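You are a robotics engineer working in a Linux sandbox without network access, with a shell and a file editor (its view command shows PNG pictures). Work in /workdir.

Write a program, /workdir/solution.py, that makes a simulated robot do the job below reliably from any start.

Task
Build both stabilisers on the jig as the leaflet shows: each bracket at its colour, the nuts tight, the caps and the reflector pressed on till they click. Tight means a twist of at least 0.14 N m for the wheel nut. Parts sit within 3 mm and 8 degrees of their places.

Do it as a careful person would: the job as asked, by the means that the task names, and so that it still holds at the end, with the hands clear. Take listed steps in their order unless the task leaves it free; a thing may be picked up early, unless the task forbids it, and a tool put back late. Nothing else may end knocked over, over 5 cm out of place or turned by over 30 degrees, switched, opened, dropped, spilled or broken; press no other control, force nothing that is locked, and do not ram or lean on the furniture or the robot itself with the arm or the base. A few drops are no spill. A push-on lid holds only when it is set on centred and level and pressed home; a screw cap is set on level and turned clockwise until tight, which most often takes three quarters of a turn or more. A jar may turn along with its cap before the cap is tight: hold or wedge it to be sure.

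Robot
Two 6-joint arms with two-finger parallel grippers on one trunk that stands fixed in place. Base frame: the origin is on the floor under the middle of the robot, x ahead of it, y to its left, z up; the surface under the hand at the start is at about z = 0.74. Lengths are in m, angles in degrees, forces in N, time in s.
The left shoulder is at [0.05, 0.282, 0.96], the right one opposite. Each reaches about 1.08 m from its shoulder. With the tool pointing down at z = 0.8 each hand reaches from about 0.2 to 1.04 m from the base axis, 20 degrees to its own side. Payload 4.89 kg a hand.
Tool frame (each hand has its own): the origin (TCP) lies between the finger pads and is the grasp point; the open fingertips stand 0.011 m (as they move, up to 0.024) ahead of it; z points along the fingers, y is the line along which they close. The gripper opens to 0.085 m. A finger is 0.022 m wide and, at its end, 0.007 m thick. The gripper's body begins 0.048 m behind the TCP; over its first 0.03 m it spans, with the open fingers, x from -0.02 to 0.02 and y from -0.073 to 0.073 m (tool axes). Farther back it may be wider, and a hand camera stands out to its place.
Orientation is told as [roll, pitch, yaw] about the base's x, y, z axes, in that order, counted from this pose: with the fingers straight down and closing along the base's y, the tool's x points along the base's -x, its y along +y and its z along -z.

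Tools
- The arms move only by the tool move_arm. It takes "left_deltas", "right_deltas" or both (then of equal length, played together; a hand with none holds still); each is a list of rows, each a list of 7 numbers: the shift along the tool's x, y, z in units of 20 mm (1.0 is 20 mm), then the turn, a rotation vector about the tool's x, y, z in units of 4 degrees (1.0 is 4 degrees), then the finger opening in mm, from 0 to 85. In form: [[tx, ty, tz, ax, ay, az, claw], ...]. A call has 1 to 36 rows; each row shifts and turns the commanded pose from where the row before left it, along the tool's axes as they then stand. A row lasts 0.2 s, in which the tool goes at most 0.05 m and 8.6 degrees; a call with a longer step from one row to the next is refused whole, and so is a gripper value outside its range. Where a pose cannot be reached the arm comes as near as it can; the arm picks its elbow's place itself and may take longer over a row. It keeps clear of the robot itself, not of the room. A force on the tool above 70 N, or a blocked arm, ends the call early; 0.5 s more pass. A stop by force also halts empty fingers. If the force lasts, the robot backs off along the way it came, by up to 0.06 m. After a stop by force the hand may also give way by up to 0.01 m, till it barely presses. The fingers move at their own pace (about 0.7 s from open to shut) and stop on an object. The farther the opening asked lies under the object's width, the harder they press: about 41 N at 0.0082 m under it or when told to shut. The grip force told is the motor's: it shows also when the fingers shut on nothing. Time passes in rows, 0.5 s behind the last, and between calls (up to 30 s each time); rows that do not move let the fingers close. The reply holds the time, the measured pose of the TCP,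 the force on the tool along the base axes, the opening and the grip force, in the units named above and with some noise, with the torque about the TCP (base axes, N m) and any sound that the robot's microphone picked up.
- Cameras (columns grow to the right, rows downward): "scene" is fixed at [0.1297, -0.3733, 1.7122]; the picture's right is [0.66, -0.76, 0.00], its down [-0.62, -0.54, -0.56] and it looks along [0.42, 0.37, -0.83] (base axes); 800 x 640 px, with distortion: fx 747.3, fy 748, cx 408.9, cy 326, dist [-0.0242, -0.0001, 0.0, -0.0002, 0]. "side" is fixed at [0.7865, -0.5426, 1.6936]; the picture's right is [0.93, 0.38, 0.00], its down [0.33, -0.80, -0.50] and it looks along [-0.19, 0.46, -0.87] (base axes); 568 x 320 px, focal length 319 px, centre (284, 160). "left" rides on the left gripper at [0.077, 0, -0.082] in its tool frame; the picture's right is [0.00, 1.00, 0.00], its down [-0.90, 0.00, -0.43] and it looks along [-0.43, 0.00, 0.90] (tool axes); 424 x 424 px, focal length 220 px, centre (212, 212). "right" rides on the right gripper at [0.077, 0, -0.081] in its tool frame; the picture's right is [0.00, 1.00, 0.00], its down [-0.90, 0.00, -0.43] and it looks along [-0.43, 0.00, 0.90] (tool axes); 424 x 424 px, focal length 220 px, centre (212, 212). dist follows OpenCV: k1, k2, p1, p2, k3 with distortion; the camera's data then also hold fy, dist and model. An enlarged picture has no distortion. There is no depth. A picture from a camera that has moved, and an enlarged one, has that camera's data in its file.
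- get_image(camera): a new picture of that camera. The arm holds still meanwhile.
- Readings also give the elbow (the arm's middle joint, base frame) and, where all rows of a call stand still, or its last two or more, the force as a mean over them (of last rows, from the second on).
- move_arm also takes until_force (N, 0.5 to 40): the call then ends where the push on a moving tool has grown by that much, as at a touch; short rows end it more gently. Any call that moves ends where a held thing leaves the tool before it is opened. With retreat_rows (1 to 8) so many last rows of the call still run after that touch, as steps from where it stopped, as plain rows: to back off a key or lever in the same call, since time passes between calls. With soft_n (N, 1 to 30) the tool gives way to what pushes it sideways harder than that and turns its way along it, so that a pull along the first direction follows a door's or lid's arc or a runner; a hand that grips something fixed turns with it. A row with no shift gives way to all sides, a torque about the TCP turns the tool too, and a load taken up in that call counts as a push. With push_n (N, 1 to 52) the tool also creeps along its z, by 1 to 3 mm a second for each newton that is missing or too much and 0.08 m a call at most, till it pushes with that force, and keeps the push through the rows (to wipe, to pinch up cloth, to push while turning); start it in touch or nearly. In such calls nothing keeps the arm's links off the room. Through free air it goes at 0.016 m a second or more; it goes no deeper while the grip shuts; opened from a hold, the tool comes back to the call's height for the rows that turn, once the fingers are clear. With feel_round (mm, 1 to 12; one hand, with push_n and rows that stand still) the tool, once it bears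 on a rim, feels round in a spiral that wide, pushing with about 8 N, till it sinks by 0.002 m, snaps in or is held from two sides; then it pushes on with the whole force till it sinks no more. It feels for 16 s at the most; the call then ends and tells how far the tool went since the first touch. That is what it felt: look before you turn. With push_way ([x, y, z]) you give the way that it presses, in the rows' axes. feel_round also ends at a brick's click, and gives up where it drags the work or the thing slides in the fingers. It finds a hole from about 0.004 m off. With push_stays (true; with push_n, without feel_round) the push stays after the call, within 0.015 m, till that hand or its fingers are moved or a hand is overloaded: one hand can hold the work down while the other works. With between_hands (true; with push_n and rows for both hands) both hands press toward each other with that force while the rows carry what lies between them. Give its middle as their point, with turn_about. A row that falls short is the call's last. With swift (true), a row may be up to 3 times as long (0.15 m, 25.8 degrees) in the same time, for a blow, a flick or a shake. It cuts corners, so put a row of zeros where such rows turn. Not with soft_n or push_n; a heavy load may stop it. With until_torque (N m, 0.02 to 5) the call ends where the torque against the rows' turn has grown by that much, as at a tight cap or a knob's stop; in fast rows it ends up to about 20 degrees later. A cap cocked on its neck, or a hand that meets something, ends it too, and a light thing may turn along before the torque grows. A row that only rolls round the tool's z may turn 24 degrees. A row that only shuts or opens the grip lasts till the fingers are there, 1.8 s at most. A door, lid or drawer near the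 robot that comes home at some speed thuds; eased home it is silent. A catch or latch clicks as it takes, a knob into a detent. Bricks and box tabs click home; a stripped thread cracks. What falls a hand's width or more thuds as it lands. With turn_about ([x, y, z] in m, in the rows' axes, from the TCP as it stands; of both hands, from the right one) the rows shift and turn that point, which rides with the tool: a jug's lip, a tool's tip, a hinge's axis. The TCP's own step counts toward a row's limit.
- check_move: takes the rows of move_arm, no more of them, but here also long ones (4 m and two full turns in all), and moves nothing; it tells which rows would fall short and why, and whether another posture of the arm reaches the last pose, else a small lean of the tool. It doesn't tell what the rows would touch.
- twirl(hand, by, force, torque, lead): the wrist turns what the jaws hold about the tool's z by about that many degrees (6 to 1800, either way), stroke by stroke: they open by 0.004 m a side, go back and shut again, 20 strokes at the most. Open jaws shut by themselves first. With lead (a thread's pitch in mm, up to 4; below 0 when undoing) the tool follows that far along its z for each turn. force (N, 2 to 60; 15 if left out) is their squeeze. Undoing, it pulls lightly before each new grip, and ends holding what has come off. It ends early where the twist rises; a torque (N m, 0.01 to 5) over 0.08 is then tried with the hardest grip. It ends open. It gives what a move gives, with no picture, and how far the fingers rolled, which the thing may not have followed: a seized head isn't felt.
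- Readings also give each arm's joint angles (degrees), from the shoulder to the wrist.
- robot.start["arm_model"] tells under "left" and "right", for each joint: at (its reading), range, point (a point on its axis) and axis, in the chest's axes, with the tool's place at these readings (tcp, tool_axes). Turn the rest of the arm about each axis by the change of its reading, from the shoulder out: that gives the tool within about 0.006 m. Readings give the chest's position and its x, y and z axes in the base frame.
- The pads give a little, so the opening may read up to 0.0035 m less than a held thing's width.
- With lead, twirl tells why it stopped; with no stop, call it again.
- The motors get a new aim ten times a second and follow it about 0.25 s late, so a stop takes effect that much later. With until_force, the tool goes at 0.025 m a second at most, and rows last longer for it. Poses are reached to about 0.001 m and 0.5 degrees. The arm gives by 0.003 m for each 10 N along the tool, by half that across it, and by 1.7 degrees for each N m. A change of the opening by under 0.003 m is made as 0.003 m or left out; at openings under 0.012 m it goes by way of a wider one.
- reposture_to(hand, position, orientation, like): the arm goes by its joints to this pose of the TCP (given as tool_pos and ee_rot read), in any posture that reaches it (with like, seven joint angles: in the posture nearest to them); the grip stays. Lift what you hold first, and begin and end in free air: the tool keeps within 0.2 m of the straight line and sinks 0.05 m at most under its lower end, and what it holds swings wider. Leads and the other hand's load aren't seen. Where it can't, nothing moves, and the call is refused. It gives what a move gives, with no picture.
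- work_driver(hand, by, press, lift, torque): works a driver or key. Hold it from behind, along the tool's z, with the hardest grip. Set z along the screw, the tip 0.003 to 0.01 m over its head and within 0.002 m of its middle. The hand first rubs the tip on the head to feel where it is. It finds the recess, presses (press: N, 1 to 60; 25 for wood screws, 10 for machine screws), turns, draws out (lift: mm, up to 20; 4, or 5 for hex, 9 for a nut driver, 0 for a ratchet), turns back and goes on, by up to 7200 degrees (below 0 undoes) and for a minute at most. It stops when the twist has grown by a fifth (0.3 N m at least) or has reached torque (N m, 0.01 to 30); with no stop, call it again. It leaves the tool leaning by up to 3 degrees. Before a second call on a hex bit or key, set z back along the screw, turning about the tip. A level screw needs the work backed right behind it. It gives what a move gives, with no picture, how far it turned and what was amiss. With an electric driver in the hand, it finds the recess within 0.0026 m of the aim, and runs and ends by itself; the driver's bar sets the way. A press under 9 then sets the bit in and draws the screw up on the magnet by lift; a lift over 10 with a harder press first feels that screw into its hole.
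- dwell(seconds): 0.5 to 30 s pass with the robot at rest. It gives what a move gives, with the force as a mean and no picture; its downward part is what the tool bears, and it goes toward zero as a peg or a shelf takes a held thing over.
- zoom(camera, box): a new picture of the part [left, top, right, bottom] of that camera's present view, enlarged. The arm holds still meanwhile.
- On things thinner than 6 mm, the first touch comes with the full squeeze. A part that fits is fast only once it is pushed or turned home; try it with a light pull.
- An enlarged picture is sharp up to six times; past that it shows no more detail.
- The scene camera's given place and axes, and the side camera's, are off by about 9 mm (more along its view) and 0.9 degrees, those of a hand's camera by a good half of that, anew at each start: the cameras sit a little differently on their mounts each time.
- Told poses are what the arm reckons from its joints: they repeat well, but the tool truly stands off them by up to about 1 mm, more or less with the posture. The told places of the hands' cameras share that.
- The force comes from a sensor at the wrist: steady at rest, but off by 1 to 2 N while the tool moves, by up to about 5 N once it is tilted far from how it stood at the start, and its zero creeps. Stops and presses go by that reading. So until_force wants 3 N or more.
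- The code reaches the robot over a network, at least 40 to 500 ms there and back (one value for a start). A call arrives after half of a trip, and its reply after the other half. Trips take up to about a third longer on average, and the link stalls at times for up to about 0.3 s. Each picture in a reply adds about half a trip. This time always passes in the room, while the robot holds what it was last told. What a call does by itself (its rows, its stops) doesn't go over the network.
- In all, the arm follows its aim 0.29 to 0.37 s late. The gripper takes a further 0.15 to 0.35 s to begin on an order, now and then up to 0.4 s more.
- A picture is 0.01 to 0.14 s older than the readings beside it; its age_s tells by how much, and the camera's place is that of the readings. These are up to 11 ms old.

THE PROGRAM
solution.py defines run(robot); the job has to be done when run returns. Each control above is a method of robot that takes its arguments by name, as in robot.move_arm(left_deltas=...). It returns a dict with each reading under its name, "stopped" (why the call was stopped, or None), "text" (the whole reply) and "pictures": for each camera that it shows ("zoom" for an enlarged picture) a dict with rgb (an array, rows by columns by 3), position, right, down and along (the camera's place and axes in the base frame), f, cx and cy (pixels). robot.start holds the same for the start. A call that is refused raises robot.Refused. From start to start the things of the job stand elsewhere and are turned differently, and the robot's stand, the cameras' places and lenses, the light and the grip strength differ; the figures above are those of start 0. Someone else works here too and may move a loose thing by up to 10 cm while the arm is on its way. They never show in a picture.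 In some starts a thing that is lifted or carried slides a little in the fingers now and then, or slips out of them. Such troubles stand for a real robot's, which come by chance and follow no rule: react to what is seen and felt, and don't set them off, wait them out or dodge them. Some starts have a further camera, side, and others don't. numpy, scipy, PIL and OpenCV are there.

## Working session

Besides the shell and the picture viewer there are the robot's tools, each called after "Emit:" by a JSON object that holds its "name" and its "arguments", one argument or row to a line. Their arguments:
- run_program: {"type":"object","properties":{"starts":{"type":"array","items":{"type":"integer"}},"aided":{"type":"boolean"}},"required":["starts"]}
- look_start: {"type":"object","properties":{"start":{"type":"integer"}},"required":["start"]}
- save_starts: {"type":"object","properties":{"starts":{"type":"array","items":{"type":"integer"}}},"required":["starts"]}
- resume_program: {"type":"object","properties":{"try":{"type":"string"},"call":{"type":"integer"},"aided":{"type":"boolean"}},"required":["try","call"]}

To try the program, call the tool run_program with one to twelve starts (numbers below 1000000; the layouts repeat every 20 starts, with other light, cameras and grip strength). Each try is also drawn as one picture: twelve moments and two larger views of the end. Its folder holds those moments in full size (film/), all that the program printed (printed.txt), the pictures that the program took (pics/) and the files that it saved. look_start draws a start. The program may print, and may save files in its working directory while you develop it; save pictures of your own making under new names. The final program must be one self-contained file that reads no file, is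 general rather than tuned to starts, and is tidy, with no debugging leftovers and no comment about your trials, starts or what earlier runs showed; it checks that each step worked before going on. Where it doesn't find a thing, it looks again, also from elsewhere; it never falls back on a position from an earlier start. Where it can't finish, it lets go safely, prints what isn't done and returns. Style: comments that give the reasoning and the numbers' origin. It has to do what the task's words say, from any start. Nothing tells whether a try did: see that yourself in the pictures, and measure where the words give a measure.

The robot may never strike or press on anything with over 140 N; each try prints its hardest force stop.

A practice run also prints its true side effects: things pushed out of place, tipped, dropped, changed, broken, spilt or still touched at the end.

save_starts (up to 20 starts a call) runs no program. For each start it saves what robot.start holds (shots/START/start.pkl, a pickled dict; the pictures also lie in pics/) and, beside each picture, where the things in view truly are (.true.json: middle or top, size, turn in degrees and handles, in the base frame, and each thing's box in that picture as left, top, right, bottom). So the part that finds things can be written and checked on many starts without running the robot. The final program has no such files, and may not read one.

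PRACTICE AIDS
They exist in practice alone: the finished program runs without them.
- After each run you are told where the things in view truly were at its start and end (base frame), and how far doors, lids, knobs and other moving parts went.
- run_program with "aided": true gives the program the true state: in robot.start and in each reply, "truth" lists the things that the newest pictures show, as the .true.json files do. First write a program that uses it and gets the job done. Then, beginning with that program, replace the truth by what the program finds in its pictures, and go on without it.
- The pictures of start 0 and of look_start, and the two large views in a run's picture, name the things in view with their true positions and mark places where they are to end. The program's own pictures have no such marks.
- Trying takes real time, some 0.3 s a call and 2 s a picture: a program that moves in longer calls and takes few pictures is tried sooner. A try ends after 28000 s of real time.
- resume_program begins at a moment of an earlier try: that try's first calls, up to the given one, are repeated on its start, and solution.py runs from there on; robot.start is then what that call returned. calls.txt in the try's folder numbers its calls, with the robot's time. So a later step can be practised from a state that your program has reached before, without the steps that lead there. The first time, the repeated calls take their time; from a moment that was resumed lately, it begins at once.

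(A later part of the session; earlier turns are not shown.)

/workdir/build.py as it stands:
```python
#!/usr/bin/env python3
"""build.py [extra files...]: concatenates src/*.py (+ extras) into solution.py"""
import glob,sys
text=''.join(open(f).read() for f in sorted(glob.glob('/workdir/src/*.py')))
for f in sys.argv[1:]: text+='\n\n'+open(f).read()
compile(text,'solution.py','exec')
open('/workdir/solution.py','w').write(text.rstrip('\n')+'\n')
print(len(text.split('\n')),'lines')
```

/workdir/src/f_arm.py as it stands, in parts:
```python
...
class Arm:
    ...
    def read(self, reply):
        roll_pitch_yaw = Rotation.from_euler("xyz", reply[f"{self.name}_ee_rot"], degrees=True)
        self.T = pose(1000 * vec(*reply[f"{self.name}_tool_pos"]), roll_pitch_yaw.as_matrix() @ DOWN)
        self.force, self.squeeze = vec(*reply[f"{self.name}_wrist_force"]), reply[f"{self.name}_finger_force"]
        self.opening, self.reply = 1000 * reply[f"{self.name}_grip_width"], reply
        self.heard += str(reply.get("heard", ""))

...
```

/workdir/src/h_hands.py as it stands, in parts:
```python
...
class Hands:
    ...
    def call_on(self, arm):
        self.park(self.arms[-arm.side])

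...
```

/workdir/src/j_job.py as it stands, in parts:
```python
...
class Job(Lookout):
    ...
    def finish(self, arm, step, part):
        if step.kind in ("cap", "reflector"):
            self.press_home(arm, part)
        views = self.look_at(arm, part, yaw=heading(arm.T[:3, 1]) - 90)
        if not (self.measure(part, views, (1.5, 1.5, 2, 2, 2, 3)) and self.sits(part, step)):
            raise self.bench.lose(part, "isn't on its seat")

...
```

```bash
cd /workdir && cat src/h_hands.py src/i_look.py
```

```text
# ------------------------------------------------------------------------------------ moving about and handling

class Bench:
    """What stands where."""

    def __init__(self):
        self.table, self.jig, self.fixed, self.clutter = None, None, [], []
        self.loose, self.lost, self.built = [], [], {1: [], -1: []}

    def bodies(self, *but):
        everything = [self.jig, *self.fixed, *self.clutter, *self.loose, *self.built[1], *self.built[-1]]
        return [body for body in everything if body and body not in but]

    def around(self, body, reach=150):
        """The things near one whose shapes are known."""
        return [b for b in self.bodies(body, *self.clutter)
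                if np.linalg.norm(b.middle - body.middle) < b.shape.radius + body.shape.radius + reach]

    def lose(self, part, why):
        """The Trouble to raise when a part has to be looked for again."""
        for group in (self.loose, *self.built.values()):
            group[:] = [body for body in group if body is not part]
        self.lost.append(part)
        return Trouble(f"the {part.kind} {why}")


SURE = 0.35  # agreement of edges from which a fit counts as the thing; bare wood gives about 0.1


class Hands:
    """The two arms over the bench.  One works while the other waits near its shoulder."""

    def __init__(self, robot):
        self.robot, self.bench, self.failed = robot, Bench(), []
        self.arms = {1: Arm(robot, "left"), -1: Arm(robot, "right")}

    def gap(self, arm, T, enough):
        points = np.vstack([hand_points(arm, T, arm.claw)[::-3], arm.links(T), *map(body_points, arm.load(T))])
        return clearance(points, self.bench.bodies(), enough)

    def travel(self, arm, T, claw=None):
        """Go to a pose in free air by the first route that is clear: straight, or ever higher and nearer."""
        need = min(12.0, self.gap(arm, arm.aim, 14) - 1, self.gap(arm, T, 14) - 1)
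        routes = []
        for height, back in ((0, 0), (80, 0), (115, 0), (150, 0), (190, 0), (230, 0), (230, 120), (300, 200)):
            stops = [shifted(P, max(TABLE + height - P[2, 3], 0) * Z) for P in (arm.aim, T)]
            stops = [arm.aim, *(arm.drawn_in(shifted(P, back * way(heading(arm.shoulder - P[:3, 3])))) for P in stops), T]
            legs = [(A, B) for A, B in zip(stops, stops[1:]) if not np.allclose(A, B)] if height else [(arm.aim, T)]
            least = need
            for P in (P for A, B in legs for P in arm.between(A, B, 14)):
                least = min(least, self.gap(arm, P, need) if arm.posture(P)[0] > -3 else -99)
                if least < min(need, 0) - 5:
                    break
            routes.append((least, legs))
            if least >= need:
                break
        least, legs = max(routes, key=lambda route: route[0])
        if least < min(need, 0) - 2:
            raise Trouble("no clear way for the arm")
        # The arm lags a third of a second; a row of rest at each corner keeps it from cutting across.
        if arm.play([P for A, B in legs for P in (*arm.between(A, B), B)][:-1], claw):
            raise Trouble(f"the arm was stopped: {arm.reply['stopped']}")

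    def park(self, arm):
        home = tool_pose(arm.shoulder + vec(330, 30 * arm.side, 70))
        if np.linalg.norm(arm.T[:3, 3] - home[:3, 3]) > 20:
            self.travel(arm, home)

    def call_on(self, arm):
        self.park(self.arms[-arm.side])

    def viewpoints(self, arm, body, focus, yaw):
        """Two tool poses from which the camera sees most of a body near the focus points, from well apart."""
        centre, screens, options = focus.mean(axis=0), self.bench.around(body), []
        size = np.linalg.norm(focus - centre, axis=1).max()
        for turn, x, y in itertools.product((0, 50, -50, 100, -100), (0, 70), (-55, 55)):
            for height in (85, 125, 185):
                R = tool_pose(centre, yaw + turn)[:3, :3]
                T = arm.drawn_in(pose(centre - R @ (x, y, height + 0.7 * size), R))
                if arm.reaches(T) and self.gap(arm, T, 15) >= 15:
                    view = arm.preview(T)
                    points = apply(body.T, visible_edges(body, view, screens)[:, :3])
                    shown = np.sum(np.linalg.norm(points - centre, axis=1) < size + 5)
                    options.append((shown * np.sqrt(view.scale(centre)) * (1 - abs(turn) / 500), T, view.eye - centre))
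                    break
        if len(options) < 2:
            raise Trouble(f"no view of the {body.kind}")
        pair = max(itertools.combinations(options, 2), key=lambda p: p[0][0] * p[1][0] * min(angle(p[0][2], p[1][2]), 28))
        return sorted((T for _, T, _ in pair), key=lambda T: len(arm.between(arm.aim, T)))

    def look_at(self, arm, body, focus=None, yaw=None, margin=10.0):
        """Two close pictures of a body, or of some points on it."""
        focus = body.outline() if focus is None else focus
        yaw = arm.bearing(focus[0]) if yaw is None else yaw
        views = []
        for T in self.viewpoints(arm, body, focus, yaw):
            self.travel(arm, T)
            views.append(arm.picture(focus, margin))
        return views

    def measure(self, body, views, spread, reach=3.0):
        """Fit a body to pictures, more widely if need be, and keep the new pose if they bear it out."""
        guesses = [body.at(body.T @ flat_pose(0, 0, 0, turn)) for turn in HEX_TURNS.get(body.kind, [0]) if not turn or spread[5] > 1]
        best, screens = Body(body.kind, body.T), self.bench.around(body)
        for wider, guess in itertools.product((1, 2.5), guesses):
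            if wider == 1 or best.score < 0.55:
                fit = refine(guess, views, wider * vec(*spread), screens, wider * reach)
                best = fit if fit.score > best.score + 0.02 * wider ** 2 else best
        body.T, body.score = best.T if best.score >= SURE else body.T, best.score
        return best.score >= SURE

    def measure_in_hand(self, arm):
        """See how the held part sits, and return by how much that has changed.

        One picture says little of depth, so a part is taken to sit still, or else to have slid down or
        swung between the pads, and only then to be anywhere."""
        def change(fit):
            return np.linalg.norm(fit.middle - held.middle) + np.linalg.norm(rotvec(fit.T[:3, :3].T @ held.T[:3, :3])) / 3

        def picture(margin):
            view = arm.picture(arm.load(arm.T)[0].outline(), margin)
            view.screens = [arm.fingers(arm.T)]
            return [view]

        views, held, axes = picture(8), arm.load(arm.T)[0], arm.T[:3, :3]
        best = refine(held, views, (0.8, 1, 0.5, 0.5, 1, 1.5), reach=2.0, axes=axes)
        if change(best) > 1.0:
            slid = refine(best, views, (0.8, 0.7, 2.5, 1, 5, 3), reach=2.0, axes=axes, prior=held.T)
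            best = slid if slid.score > best.score - 0.03 else best
        if best.score < max(0.45, 0.8 * arm.part.score):
            views, pivot = picture(10 + 0.5 * held.shape.radius), apply(arm.T, (fingertip(arm.width) - 8) * Z)
            guesses = [held.at(shifted(turned(held.T, rot(axes[:, 1], swing), pivot), axes @ (x, 0, z)))
                       for swing in range(-60, 61, 6) for x in (0, -3, 3, -6, 6) for z in (0, 3, 6, 10, 14)]
            for guess in sorted(guesses, key=lambda body: -agreement(body, views, slack=1.2))[:10]:
                fit = refine(guess, views, (2, 0.7, 2.5, 1.5, 6, 5), reach=3.0, axes=axes)
                best = fit if fit.score > best.score + 0.04 else best
        if best.score < SURE:
            raise Trouble(f"can't make out the {held.kind} in the fingers")
        arm.in_hand, arm.part.score = inv(arm.T) @ best.T, best.score
        return change(best)

    def grasp(self, part, plan):
        arm, hold, above = plan.arm, plan.hold, hover(part, plan.hold)
        self.travel(arm, above, claw=plan.opening)
        # A last look, as someone may have moved the part meanwhile.
        view = arm.picture(part.outline(), 8)
        again = refine(part, [view], (1.5, 1.5, 0.3, 0.5, 0.5, 1), self.bench.around(part))
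        hidden = len(visible_edges(part, view, self.bench.around(part))) < 25
        self.failed.append(hold.T)
        if not hidden and (again.score < 0.5 * part.score or np.linalg.norm(again.middle - part.middle) > 1.5):
            raise self.bench.lose(part, "is no longer where it was")
        down = hold.T[:3, 3] - above[:3, 3]
        if arm.feel([(down + 4 * hold.up, 5), (-4 * hold.up, 1.3)]) and (arm.T[:3, 3] - hold.T[:3, 3]) @ hold.up > 2.0:
            arm.move(above, 10)
            raise self.bench.lose(part, "or something beside it was in the fingers' way")
        # 5 mm under the width presses with some 25 N, 9 mm with the full 41 N.
        arm.grip(hold.width - (5 if part.kind == "reflector" else 9))
        if abs(arm.opening - hold.width) > 2.5:
            arm.grip(plan.opening)
            arm.move(above, 10)
            raise self.bench.lose(part, "didn't come between the fingers")
        self.bench.loose.remove(part)
        arm.part, arm.in_hand, arm.width = plan.part.at(plan.part.T), inv(arm.T) @ plan.part.T, hold.width
        arm.in_hand[1, 3] = (inv(hold.T) @ plan.part.T)[1, 3]  # the fingers have centred it

    def lift(self, arm):
        if arm.feel([(10 * Z, 3), (25 * Z, 5)], force=15):
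            part = self.let_go(arm, self.bench.lost)
            raise Trouble(f"the {part.kind} is caught")
        self.failed.pop()
        self.measure_in_hand(arm)

    def let_go(self, arm, group):
        """Open the fingers and draw them off upwards.  The part joins a list of the bench."""
        body, arm.part = arm.load(arm.T)[0], None
        group.append(body)
        arm.grip(arm.width + RELEASE)
        tips, up = apply(arm.T, fingertip(arm.width) * Z), way_up(arm.T)
        near = np.vstack([b.outline() for b in (body, *self.bench.around(body))])
        rise = near[apart(near, tips) < 30, 2].max(initial=tips[2]) - tips[2]
        arm.feel([(up * np.clip(rise + 8, 15, 75), 5)], force=12)
        return body


# ------------------------------------------------------------------------------------ looking for things

# What there is to find, in the order of the search: each find explains what it hides of the later ones.
STOCK = {"jig": 1, "wheel": 2, "leaflet": 2, "board": 2, "green bracket": 1, "red bracket": 1, "stand": 2, "cap": 2,
         "reflector": 1, "bush": 2, "bolt": 2, "washer": 4, "nut": 2, "spacer": 2}
LOOKOUT = TABLE + 310  # the fingers then pass 35 mm over a leaflet
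# Rows of panoramas as x and the tool's forward lean, with the distances to the arm's side.  The first
# sweep covers all within easy reach; the others look from in between and from further out.
SWEEPS = [([(720, 15), (490, 0)], (500, 300, 100)), ([(780, 25), (610, 0), (390, -5)], (600, 400, 200, 0)),
          ([(680, -12), (520, 25)], (450, 250, 50))]


class Lookout(Hands):
    def sweep(self, rows, columns):
        views = []
        for side, arm in self.arms.items():
            self.call_on(arm)
            for number, (x, lean) in enumerate(rows):
                for y in columns[::-1 if number % 2 else 1]:
                    T = arm.drawn_in(tool_pose((x, side * y, LOOKOUT), 0, rot(Y, -lean) @ -Z))
                    if self.gap(arm, T, 25) >= 25:
                        self.travel(arm, T, claw=85)
                        views.append(arm.panorama())
        return views

    def get_ready(self):
        """Calibrate both cameras on a first sweep, and return its pictures."""
        arms = list(self.arms.values())
        for arm in arms:
            arm.move(shifted(arm.aim, max(LOOKOUT - arm.aim[2, 3], 0) * Z), claw=85)
        pads = [arm.find_pads() for arm in arms]
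        views = self.sweep(*SWEEPS[0])
        for arm in arms:
            arm.wood = commonest_tint([view for view in views if view.arm is arm])
        calibrate(arms, pads, views)
        return views

    def take_stock(self, views):
        """Put all that the pictures show on the bench.  Returns the kinds that are short."""
        bench, short = self.bench, []
        settled = [bench.jig, *bench.built[1], *bench.built[-1]] if bench.built[1] else []
        search = Search(views, (150, -1000), (1400, 1000), settled)
        bench.table = search.table()
        search.confine(*bench.table)
        for kind, count in STOCK.items():
            count -= sum(body.kind == kind for body in settled)
            if count and len(search.find(kind, count)) < count and kind not in ("stand", "board"):
                short.append(kind)
        found = [body for body in search.known if body not in settled]
        bench.jig = next((body for body in search.known if body.kind == "jig"), None)
        bench.fixed = [body for body in found if body.kind in FIXTURES and body is not bench.jig]
        bench.loose, bench.lost = [body for body in found if body.kind not in FIXTURES], []
        wall = Body("wall", pose((bench.table[1][0], 0, TABLE)), Shape([Box((0, 100), (-1500, 1500), (0, 1500))]))
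        bench.clutter = [wall, *search.clutter()]
        return short

    def survey(self):
        """Find everything, looking again from elsewhere while something is missing."""
        views = []
        for rows, columns in SWEEPS:
            views += self.get_ready() if self.arms[1].wood is None else self.sweep(rows, columns)
            if not self.take_stock(views):
                return

    def find_again(self):
        """Look for a lost part around where it was last, and failing that everywhere."""
        part = self.bench.lost[-1]
        centre, views = vec(*part.middle[:2], TABLE + 20), []
        arm = min(self.arms.values(), key=lambda arm: apart(arm.shoulder, centre) + 100 * (apart(arm.T[:3, 3], centre) > 200))
        self.call_on(arm)
        area = centre + circle(135, 0)[:, :3]  # someone may have moved it by 100 mm
        for direction in (60, 120, 180, 240, 300):
            place = centre + 110 * way(direction) + (LOOKOUT - centre[2]) * Z
            T = arm.drawn_in(tool_pose(place, 0, unit(centre - place)))
            if self.gap(arm, T, 25) >= 25:
                self.travel(arm, T, claw=85)
                views.append(arm.picture(area))
        found = views and Search(views, area.min(axis=0), area.max(axis=0), self.bench.around(part, 400)).find(part.kind, 1)
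        if found:
            self.bench.lost.pop()
            self.bench.loose += found
        else:
            self.survey()
```

```bash
cd /workdir && cat src/j_job.py
```

```text
# ------------------------------------------------------------------------------------ the job

# The leaflet's steps 2 to 11 (step 1 shows the jig), each first on the left side (1), then on the right,
# with the height over the table at which the part comes to rest.
Step = namedtuple("Step", "kind side height")
STEPS = [Step(kind.replace("bracket", f"{colour} bracket"), side, height)
         for kind, height in [("bolt", POCKET_FLOOR), ("bracket", BLOCK_TOP), ("spacer", 59), ("washer", 71), ("bush", 73),
                              ("wheel", 73), ("washer", 104), ("nut", 106), ("cap", 95)]
         for side, colour in [(1, "green"), (-1, "red")]] + [Step("reflector", -1, BLOCK_TOP + PLATE - STEP_DOWN)]
BOLT_TIP = POCKET_FLOOR + BOLT_LENGTH
TIGHT = 0.28  # N m: twice what the task asks, as the wrist reads twist to some 0.03 only
PECKS = [(0, 0), (1.2, 0), (-1.2, 0), (0, 1.2), (0, -1.2), (2.4, 0), (-2.4, 0)]  # the camera is least sure along the tool's x


def rise_for(step):
    """How far over its seat a part is clear of everything."""
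    return {"bolt": 12, "reflector": 13}.get(step.kind, BOLT_TIP + 5 - step.height)


def mouth_for(step):
    """How far over its seat a part meets the close fit: pocket, hole, bush, boss, or else the bolt's tip."""
    return {"bolt": BLOCK_TOP - POCKET_FLOOR, "reflector": 7, "wheel": 31, "cap": 8}.get(step.kind, BOLT_TIP - step.height)


def slack_for(step):
    """How far over its seat a part may stop and yet be on.  A nut meets the thread 3 to 4 mm down the bolt."""
    return {"bolt": 2.5, "nut": 10.8, "reflector": 4.5}.get(step.kind, 4.0)


def centred_nut(in_hand, slack):
    """The wrist can only turn a nut that lies on the tool's axis."""
    return angle(in_hand[:3, 2], -Z) < 3 * slack and abs(in_hand[0, 3]) < slack


class Job(Lookout):
    def to_do(self):
        return [step for i, step in enumerate(STEPS) if i // 2 >= len(self.bench.built[step.side])]

    def built(self, side, kind):
        return next(body for body in reversed(self.bench.built[side]) if kind in body.kind)

    def nominal_seat(self, step):
        return self.bench.jig.T @ flat_pose(REFLECTOR_X * (step.kind == "reflector"), step.side * STATION_Y, step.height)

    def seat(self, step):
        """Where a part belongs, going by the part that takes it."""
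        T = self.nominal_seat(step)
        if step.kind == "bolt":
            return T
        if step.kind == "reflector":
            return self.built(step.side, "bracket").T @ flat_pose(REFLECTOR_X, 0, PLATE - STEP_DOWN)
        kind, top = {"cap": ("wheel", 30), "wheel": ("bush", 31)}.get(step.kind, ("bolt", BOLT_LENGTH))
        below = next(s.height for s in STEPS if s.kind == kind)
        return pose(apply(self.built(step.side, kind).T, top * Z) + (step.height - below - top) * Z, T[:3, :3])

    def measure_seat(self, arm, step, yaw):
        """Measure what takes the part, with the same arm and nearly the same posture as will set it on."""
        jig = self.bench.jig
        if step.kind == "bolt":
            body, focus = jig, apply(jig.T, circle(30, BLOCK_TOP, (-8, step.side * STATION_Y))[:, :3])
        elif step.kind == "reflector":
            body = self.built(step.side, "bracket")
            focus = apply(body.T, circle(24, PLATE - STEP_DOWN, (REFLECTOR_X - 8, 0))[:, :3])
        elif step.kind == "cap":
            body = self.built(step.side, "wheel")
            focus = body.outline()
        else:
            body = self.built(step.side, "bush" if step.kind == "wheel" else "bolt")
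            focus = body.outline()[body.outline()[:, 2] > TABLE + step.height]
        views = self.look_at(arm, body, focus, yaw, margin=8)
        if not self.measure(body, views, (1.5, 1.5, 1, 0.1, 0.1, 0.3) if body is jig else (1.5, 1.5, 1, 1, 1, 0.5), reach=2.5):
            if body is not jig:  # something may have knocked it: see to the topmost part
                top = self.bench.built[step.side][-1]
                if not self.measure(top, self.look_at(arm, top), (2, 2, 2, 3, 3, 3)):
                    raise self.bench.lose(top, "has come off its seat")
            raise Trouble(f"can't make out the {body.kind} under the next part")

    # Putting parts aside

    def bare_spots(self, part):
        """Places on the table with room around them for a part, the handiest first."""
        (low, high), jig = self.bench.table, self.bench.jig
        grid = np.array([(x, y, TABLE + 5) for x in np.arange(low[0] + 60, high[0], 20) for y in np.arange(low[1] + 100, high[1] - 100, 20)])
        grid = grid[apart(grid, jig.middle) < 450]
        things = self.bench.bodies(part) + [Body(step.kind, self.nominal_seat(step)) for step in STEPS if step.kind == "wheel"]
        room = np.min([body.distance(grid + height * Z) for body in things for height in (0, 40, 75)], axis=0) - part.shape.radius
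        stretch = sum(ramp(apart(grid, arm.shoulder), 780, 900) for arm in self.arms.values())
        cost = 4 * ramp(room, 70, 20) + (apart(grid, part.middle) + apart(grid, jig.middle)) / 300 + 2 * stretch
        spots = []
        for spot in grid[np.argsort(cost)][np.sort(cost) < 20][room[np.argsort(cost)] > 20]:
            if len(spots) < 3 and all(apart(spot, other) > 70 for other in spots):
                spots.append(spot)
        return spots

    def plan_aside(self, part, arms):
        spots, others = self.bare_spots(part), self.bench.bodies(part)

        def wish(in_hand):
            return max(angle(in_hand[:3, 2], -Z) - 55, 0) / 8

        def onward(arm, in_hand, width):
            rests = (plan_rest(arm, part.kind, in_hand, width, spot, others) for spot in spots)
            return next((rest[0] - wish(in_hand) for rest in rests if rest), None)

        return plan_pick(part, arms, others, self.failed, wish, onward)

    def set_down(self, arm):
        """Stand the held part on a bare spot.  It may tip as it is let go, so it is then looked for."""
        rests = (plan_rest(arm, arm.part.kind, arm.in_hand, arm.width, spot, self.bench.bodies()) for spot in self.bare_spots(arm.load(arm.T)[0]))
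        rest = next((rest[1] for rest in rests if rest), None)
        if rest is None:
            raise Trouble(f"no room to set the {arm.part.kind} down")
        self.travel(arm, shifted(rest, 30 * Z))
        arm.feel([(-26 * Z, 4), (-8 * Z, 1.2), (-40 * Z, 2.5)], force=4)
        self.let_go(arm, self.bench.lost)

    def in_the_way(self, step, part):
        """Another loose part that lies where this one goes, or that the fingers couldn't get at once it is there."""
        placed = Body(step.kind, self.nominal_seat(step)).outline()
        return next((other for other in self.bench.loose
                     if other is not part and apart(other.outline()[:, None], placed).min() < 16), None)

    def put_aside(self, part):
        """Take a part to a bare spot, or else first its nearest loose neighbour."""
        neighbours = sorted(self.bench.loose, key=lambda other: other.distance(part.outline()).min() - 99 * (other is part))
        for other in neighbours[:3]:
            plan = self.plan_aside(other, dict.fromkeys(self.arms.values(), 0.0))
            if plan and other.distance(part.outline()).min() < 60:
                self.take(other, plan, self.plan_aside)
                self.lift(plan.arm)
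                return self.set_down(plan.arm)
        raise self.bench.lose(part, "can't be got at")

    # Mounting

    def plan_mount(self, step, part, arms, ignoring=()):
        seat, others = self.seat(step), self.bench.bodies(part, *ignoring)

        def wish(in_hand):
            lean = angle(in_hand[:3, 2], -Z)
            return lean / 12 if (centred_nut(in_hand, 1) if step.kind == "nut" else lean < 35) else None

        def onward(arm, in_hand, width):
            placed = plan_place(arm, part.kind, in_hand, width, seat, rise_for(step), others)
            return placed and placed[0]

        return plan_pick(part, arms, others, self.failed, wish, onward)

    def take(self, part, plan, planner):
        """Look closely at a part, plan again with what that shows, and grip it."""
        self.call_on(plan.arm)
        views = self.look_at(plan.arm, part, yaw=heading(plan.hold.T[:3, 1]) - 90)
        if not self.measure(part, views, (3, 3, 2, 4, 4, 6), reach=4.0):
            raise self.bench.lose(part, "is no longer where it was")
        plan = planner(part, {plan.arm: 0.0})
        if not plan:
            raise Trouble(f"no way to take the {part.kind} as it lies")
        self.grasp(part, plan)

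    def sits(self, part, step, slack=2.5):
        """Whether a part is on its seat, or up to `slack` over it."""
        off = inv(self.seat(step)) @ (turned_over(part) if part.kind in REVERSIBLE and part.axis[2] < 0 else part).T
        askew = abs(heading(off[:3, 0])) if "bracket" in part.kind else 0
        return apart(off[:3, 3], 0 * Z) < 2.5 and -2.5 < off[2, 3] < slack and max(angle(off[:3, 2], Z), 2 * askew) < 7

    def advance(self, step):
        """Mount the handiest part for a step, or else do what has to come first."""
        arms, seat = {arm: 0.0 if arm.side == step.side else 0.6 for arm in self.arms.values()}, self.seat(step)[:3, 3]
        parts = sorted((p for p in self.bench.loose if p.kind == step.kind), key=lambda p: apart(p.middle, seat))
        if not parts:
            self.survey()
            raise Trouble(f"a {step.kind} was missing")
        if step.kind != "nut" and self.sits(parts[0], step):  # it has slid home by itself
            self.bench.loose.remove(parts[0])
            self.bench.built[step.side].append(parts[0])
            self.call_on(self.arms[step.side])
            return self.finish(self.arms[step.side], step, parts[0])
        plans = [(plan.cost + apart(part.middle, seat) / 200, part, plan) for part in parts for plan in [self.plan_mount(step, part, arms)] if plan]
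        _, part, plan = min(plans, key=lambda option: option[0], default=(0, parts[0], None))
        blocker = self.in_the_way(step, part)
        if not plan and not blocker:
            # Either a neighbour crowds the fingers, or the part has to be stood up or brought within reach.
            crowded = self.plan_mount(step, part, arms, ignoring=self.bench.loose)
            rest = [other for other in self.bench.loose if other is not part]
            blocker = min(rest, key=lambda other: other.distance(np.vstack([part.outline(), seat])).min()) if crowded else part
        if blocker:
            return self.put_aside(blocker)
        arm, threaded = plan.arm, step.kind == "nut" and self.sits(part, step, slack_for(step))
        self.call_on(arm)
        seated = self.tool_at_seat(step, arm, inv(plan.hold.T) @ plan.part.T, plan.hold.width, part)
        self.measure_seat(arm, step, heading(seated[:3, 1]) - 90)
        self.take(part, plan, functools.partial(self.plan_mount, step))
        if not threaded:
            self.lift(arm)
            self.put_on(arm, step)
        if step.kind == "nut":
            self.screw_on(arm)
        seat = self.seat(step)
        part = self.let_go(arm, self.bench.built[step.side])
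        part.T = pose(seat[:3, 3], aligning(part.axis, Z) @ part.T[:3, :3])
        self.finish(arm, step, part)

    def tool_at_seat(self, step, arm, in_hand, width, *but):
        placed = plan_place(arm, step.kind, in_hand, width, self.seat(step), rise_for(step), self.bench.bodies(*but))
        if not placed or step.kind == "nut" and not centred_nut(in_hand, 2.5):
            raise Trouble(f"the {step.kind} sits too askew in the fingers")
        return placed[1]

    def lower(self, arm, step, seated):
        """Lower the held part by feel from just over its seat's mouth.  Returns how far over the seat it stopped."""
        mouth = mouth_for(step)
        if not arm.feel([(shifted(seated, (mouth + 3) * Z)[:3, 3] - arm.aim[:3, 3], 3)]):
            arm.settle(shifted(seated, (mouth + 3) * Z))
            stopped = arm.feel([(-7 * Z, 1.2), (-max(mouth - 7, 0) * Z, 4), (-5.5 * Z, 1)])
            if stopped and step.kind == "bolt" and arm.T[2, 3] - seated[2, 3] > slack_for(step):
                arm.feel([(-11 * Z, 1)], force=14)  # the pocket's chamfers guide a firmer push
        return arm.T[2, 3] - seated[2, 3]

    def put_on(self, arm, step):
        """Bring the held part over its seat and set it on, trying a little to each side if it catches."""
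        for _ in range(2):
            for _ in range(3):
                self.travel(arm, arm.drawn_in(shifted(self.tool_at_seat(step, arm, arm.in_hand, arm.width), (rise_for(step) + 7) * Z)))
                if self.measure_in_hand(arm) < 1.5:
                    break
            seated = self.tool_at_seat(step, arm, arm.in_hand, arm.width)
            arm.move(shifted(seated, rise_for(step) * Z), 4)
            arm.heard = ""
            for peck in PECKS:
                short = self.lower(arm, step, shifted(seated, rot(Z, heading(seated[:3, 1]) - 90) @ (*peck, 0)))
                if short < slack_for(step):
                    return
                if abs(short - mouth_for(step)) > 4:  # it caught elsewhere
                    break
                arm.feel([((mouth_for(step) + 3.5 - short) * Z, 2)], force=15)
            arm.feel([((seated[2, 3] + rise_for(step) + 5 - arm.T[2, 3]) * Z, 5)], force=15)
        raise Trouble(f"the {step.kind} won't go on")

    def screw_on(self, arm):
        """Run the nut down the M10 thread: six turns, of which a call makes about three."""
        for _ in range(5):
            arm.twirl(by=1440, force=15, lead=1.5, torque=TIGHT)
            if arm.reply["stopped"]:
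                break
        if "twist" not in (arm.reply["stopped"] or ""):
            self.let_go(arm, self.bench.lost)
            raise Trouble("the nut didn't come tight")

    def press_home(self, arm, part):
        """Press with the shut fingertips till it clicks.  Fingers that still gripped it might pull it off again."""
        top = apply(part.T, part.shape.skin[:, 2].max() * Z)
        yaws = [heading(arm.T[:3, 1]) - 90 + turn for turn in (0, 30, -30, 60, -60, 90, -90)]
        poses = [tool_pose(top + fingertip(0) * Z, yaw, rot(way(arm.bearing(top) + 90), -lean) @ -Z) for lean in (0, 6, 12) for yaw in yaws]
        for T in poses:
            if arm.reaches(T) and crowding(hand_points(arm, T, 0), Z, self.bench.bodies(part)) is not None:
                self.travel(arm, arm.drawn_in(shifted(T, 30 * Z)))
                arm.grip(0)
                arm.move(shifted(T, 12 * Z), 10)
                if arm.feel([(-7 * Z, 3), (-9 * Z, 1.2)]):
                    for force in (20, 32, 42, 51):  # push fits take up to 45 N
                        if not arm.clicked():
                            arm.play([arm.aim] * 8, push_n=force, push_way=[*map(float, -arm.aim[2, :3])])
                arm.move(shifted(T, 20 * Z), 8)
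                break
        if not arm.clicked():
            raise self.bench.lose(part, "didn't click")

    def finish(self, arm, step, part):
        if step.kind in ("cap", "reflector"):
            self.press_home(arm, part)
        views = self.look_at(arm, part, yaw=heading(arm.T[:3, 1]) - 90)
        if not (self.measure(part, views, (1.5, 1.5, 2, 2, 2, 3)) and self.sits(part, step)):
            raise self.bench.lose(part, "isn't on its seat")

    def next_move(self):
        holder = next((arm for arm in self.arms.values() if arm.part), None)
        if holder and holder.dropped():
            self.let_go(holder, self.bench.lost)
        elif holder:
            self.set_down(holder)
        elif not self.bench.jig:
            self.survey()
        elif self.bench.lost:
            self.find_again()
        else:
            self.advance(self.to_do()[0])

    def work(self):
        """Make move after move, until all is built or too many in a row have brought nothing."""
        fewest, idle = len(STEPS), 0
        while self.to_do() and idle < 30:
            try:
                self.next_move()
            except Trouble as trouble:
                print(f"Setback: {trouble}.")
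            fewest, idle = min(fewest, len(self.to_do())), 0 if len(self.to_do()) < fewest else idle + 1

    def withdraw(self):
        for arm in sorted(self.arms.values(), key=lambda arm: -arm.T[0, 3]):
            try:
                if arm.part:
                    self.set_down(arm)
                self.park(arm)
            except Trouble as trouble:
                print(f"The {arm.name} hand stays where it is: {trouble}.")


def run(robot):
    job = Job(robot)
    job.work()
    job.withdraw()
    left = [f"{'left' if step.side > 0 else 'right'} {step.kind}" for step in job.to_do()]
    print(f"Not done: {', '.join(left)}." if left else "Both stabilisers are built.")
```

```bash
cd /workdir && python3 - <<'E'
import re
p='src/j_job.py'; s=open(p).read()
s=s.replace("""            self.call_on(self.arms[step.side])
            return self.finish(self.arms[step.side], step, parts[0])""","""            self.call_on(self.arms[step.side])
            self.arms[step.side].heard = ""
            return self.finish(self.arms[step.side], step, parts[0])""")
open(p,'w').write(s)
E
rm -f tmp/verbose; python3 build.py exp/wrap.py; cat exp/log.sh; df -h /workdir /tmp | tail -2; du -sh runs
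```

```text
2079 lines
#!/bin/bash
# log.sh [n-th last run] : show log
d=$(ls -d /workdir/runs/* | tail -${1:-1} | head -1); echo $d; cut -c1-${2:-260} $d/log.txt
/dev/vda        252G  2.8G   79G   4% /
/dev/vda        252G  2.8G   79G   4% /
1.2G	runs
```

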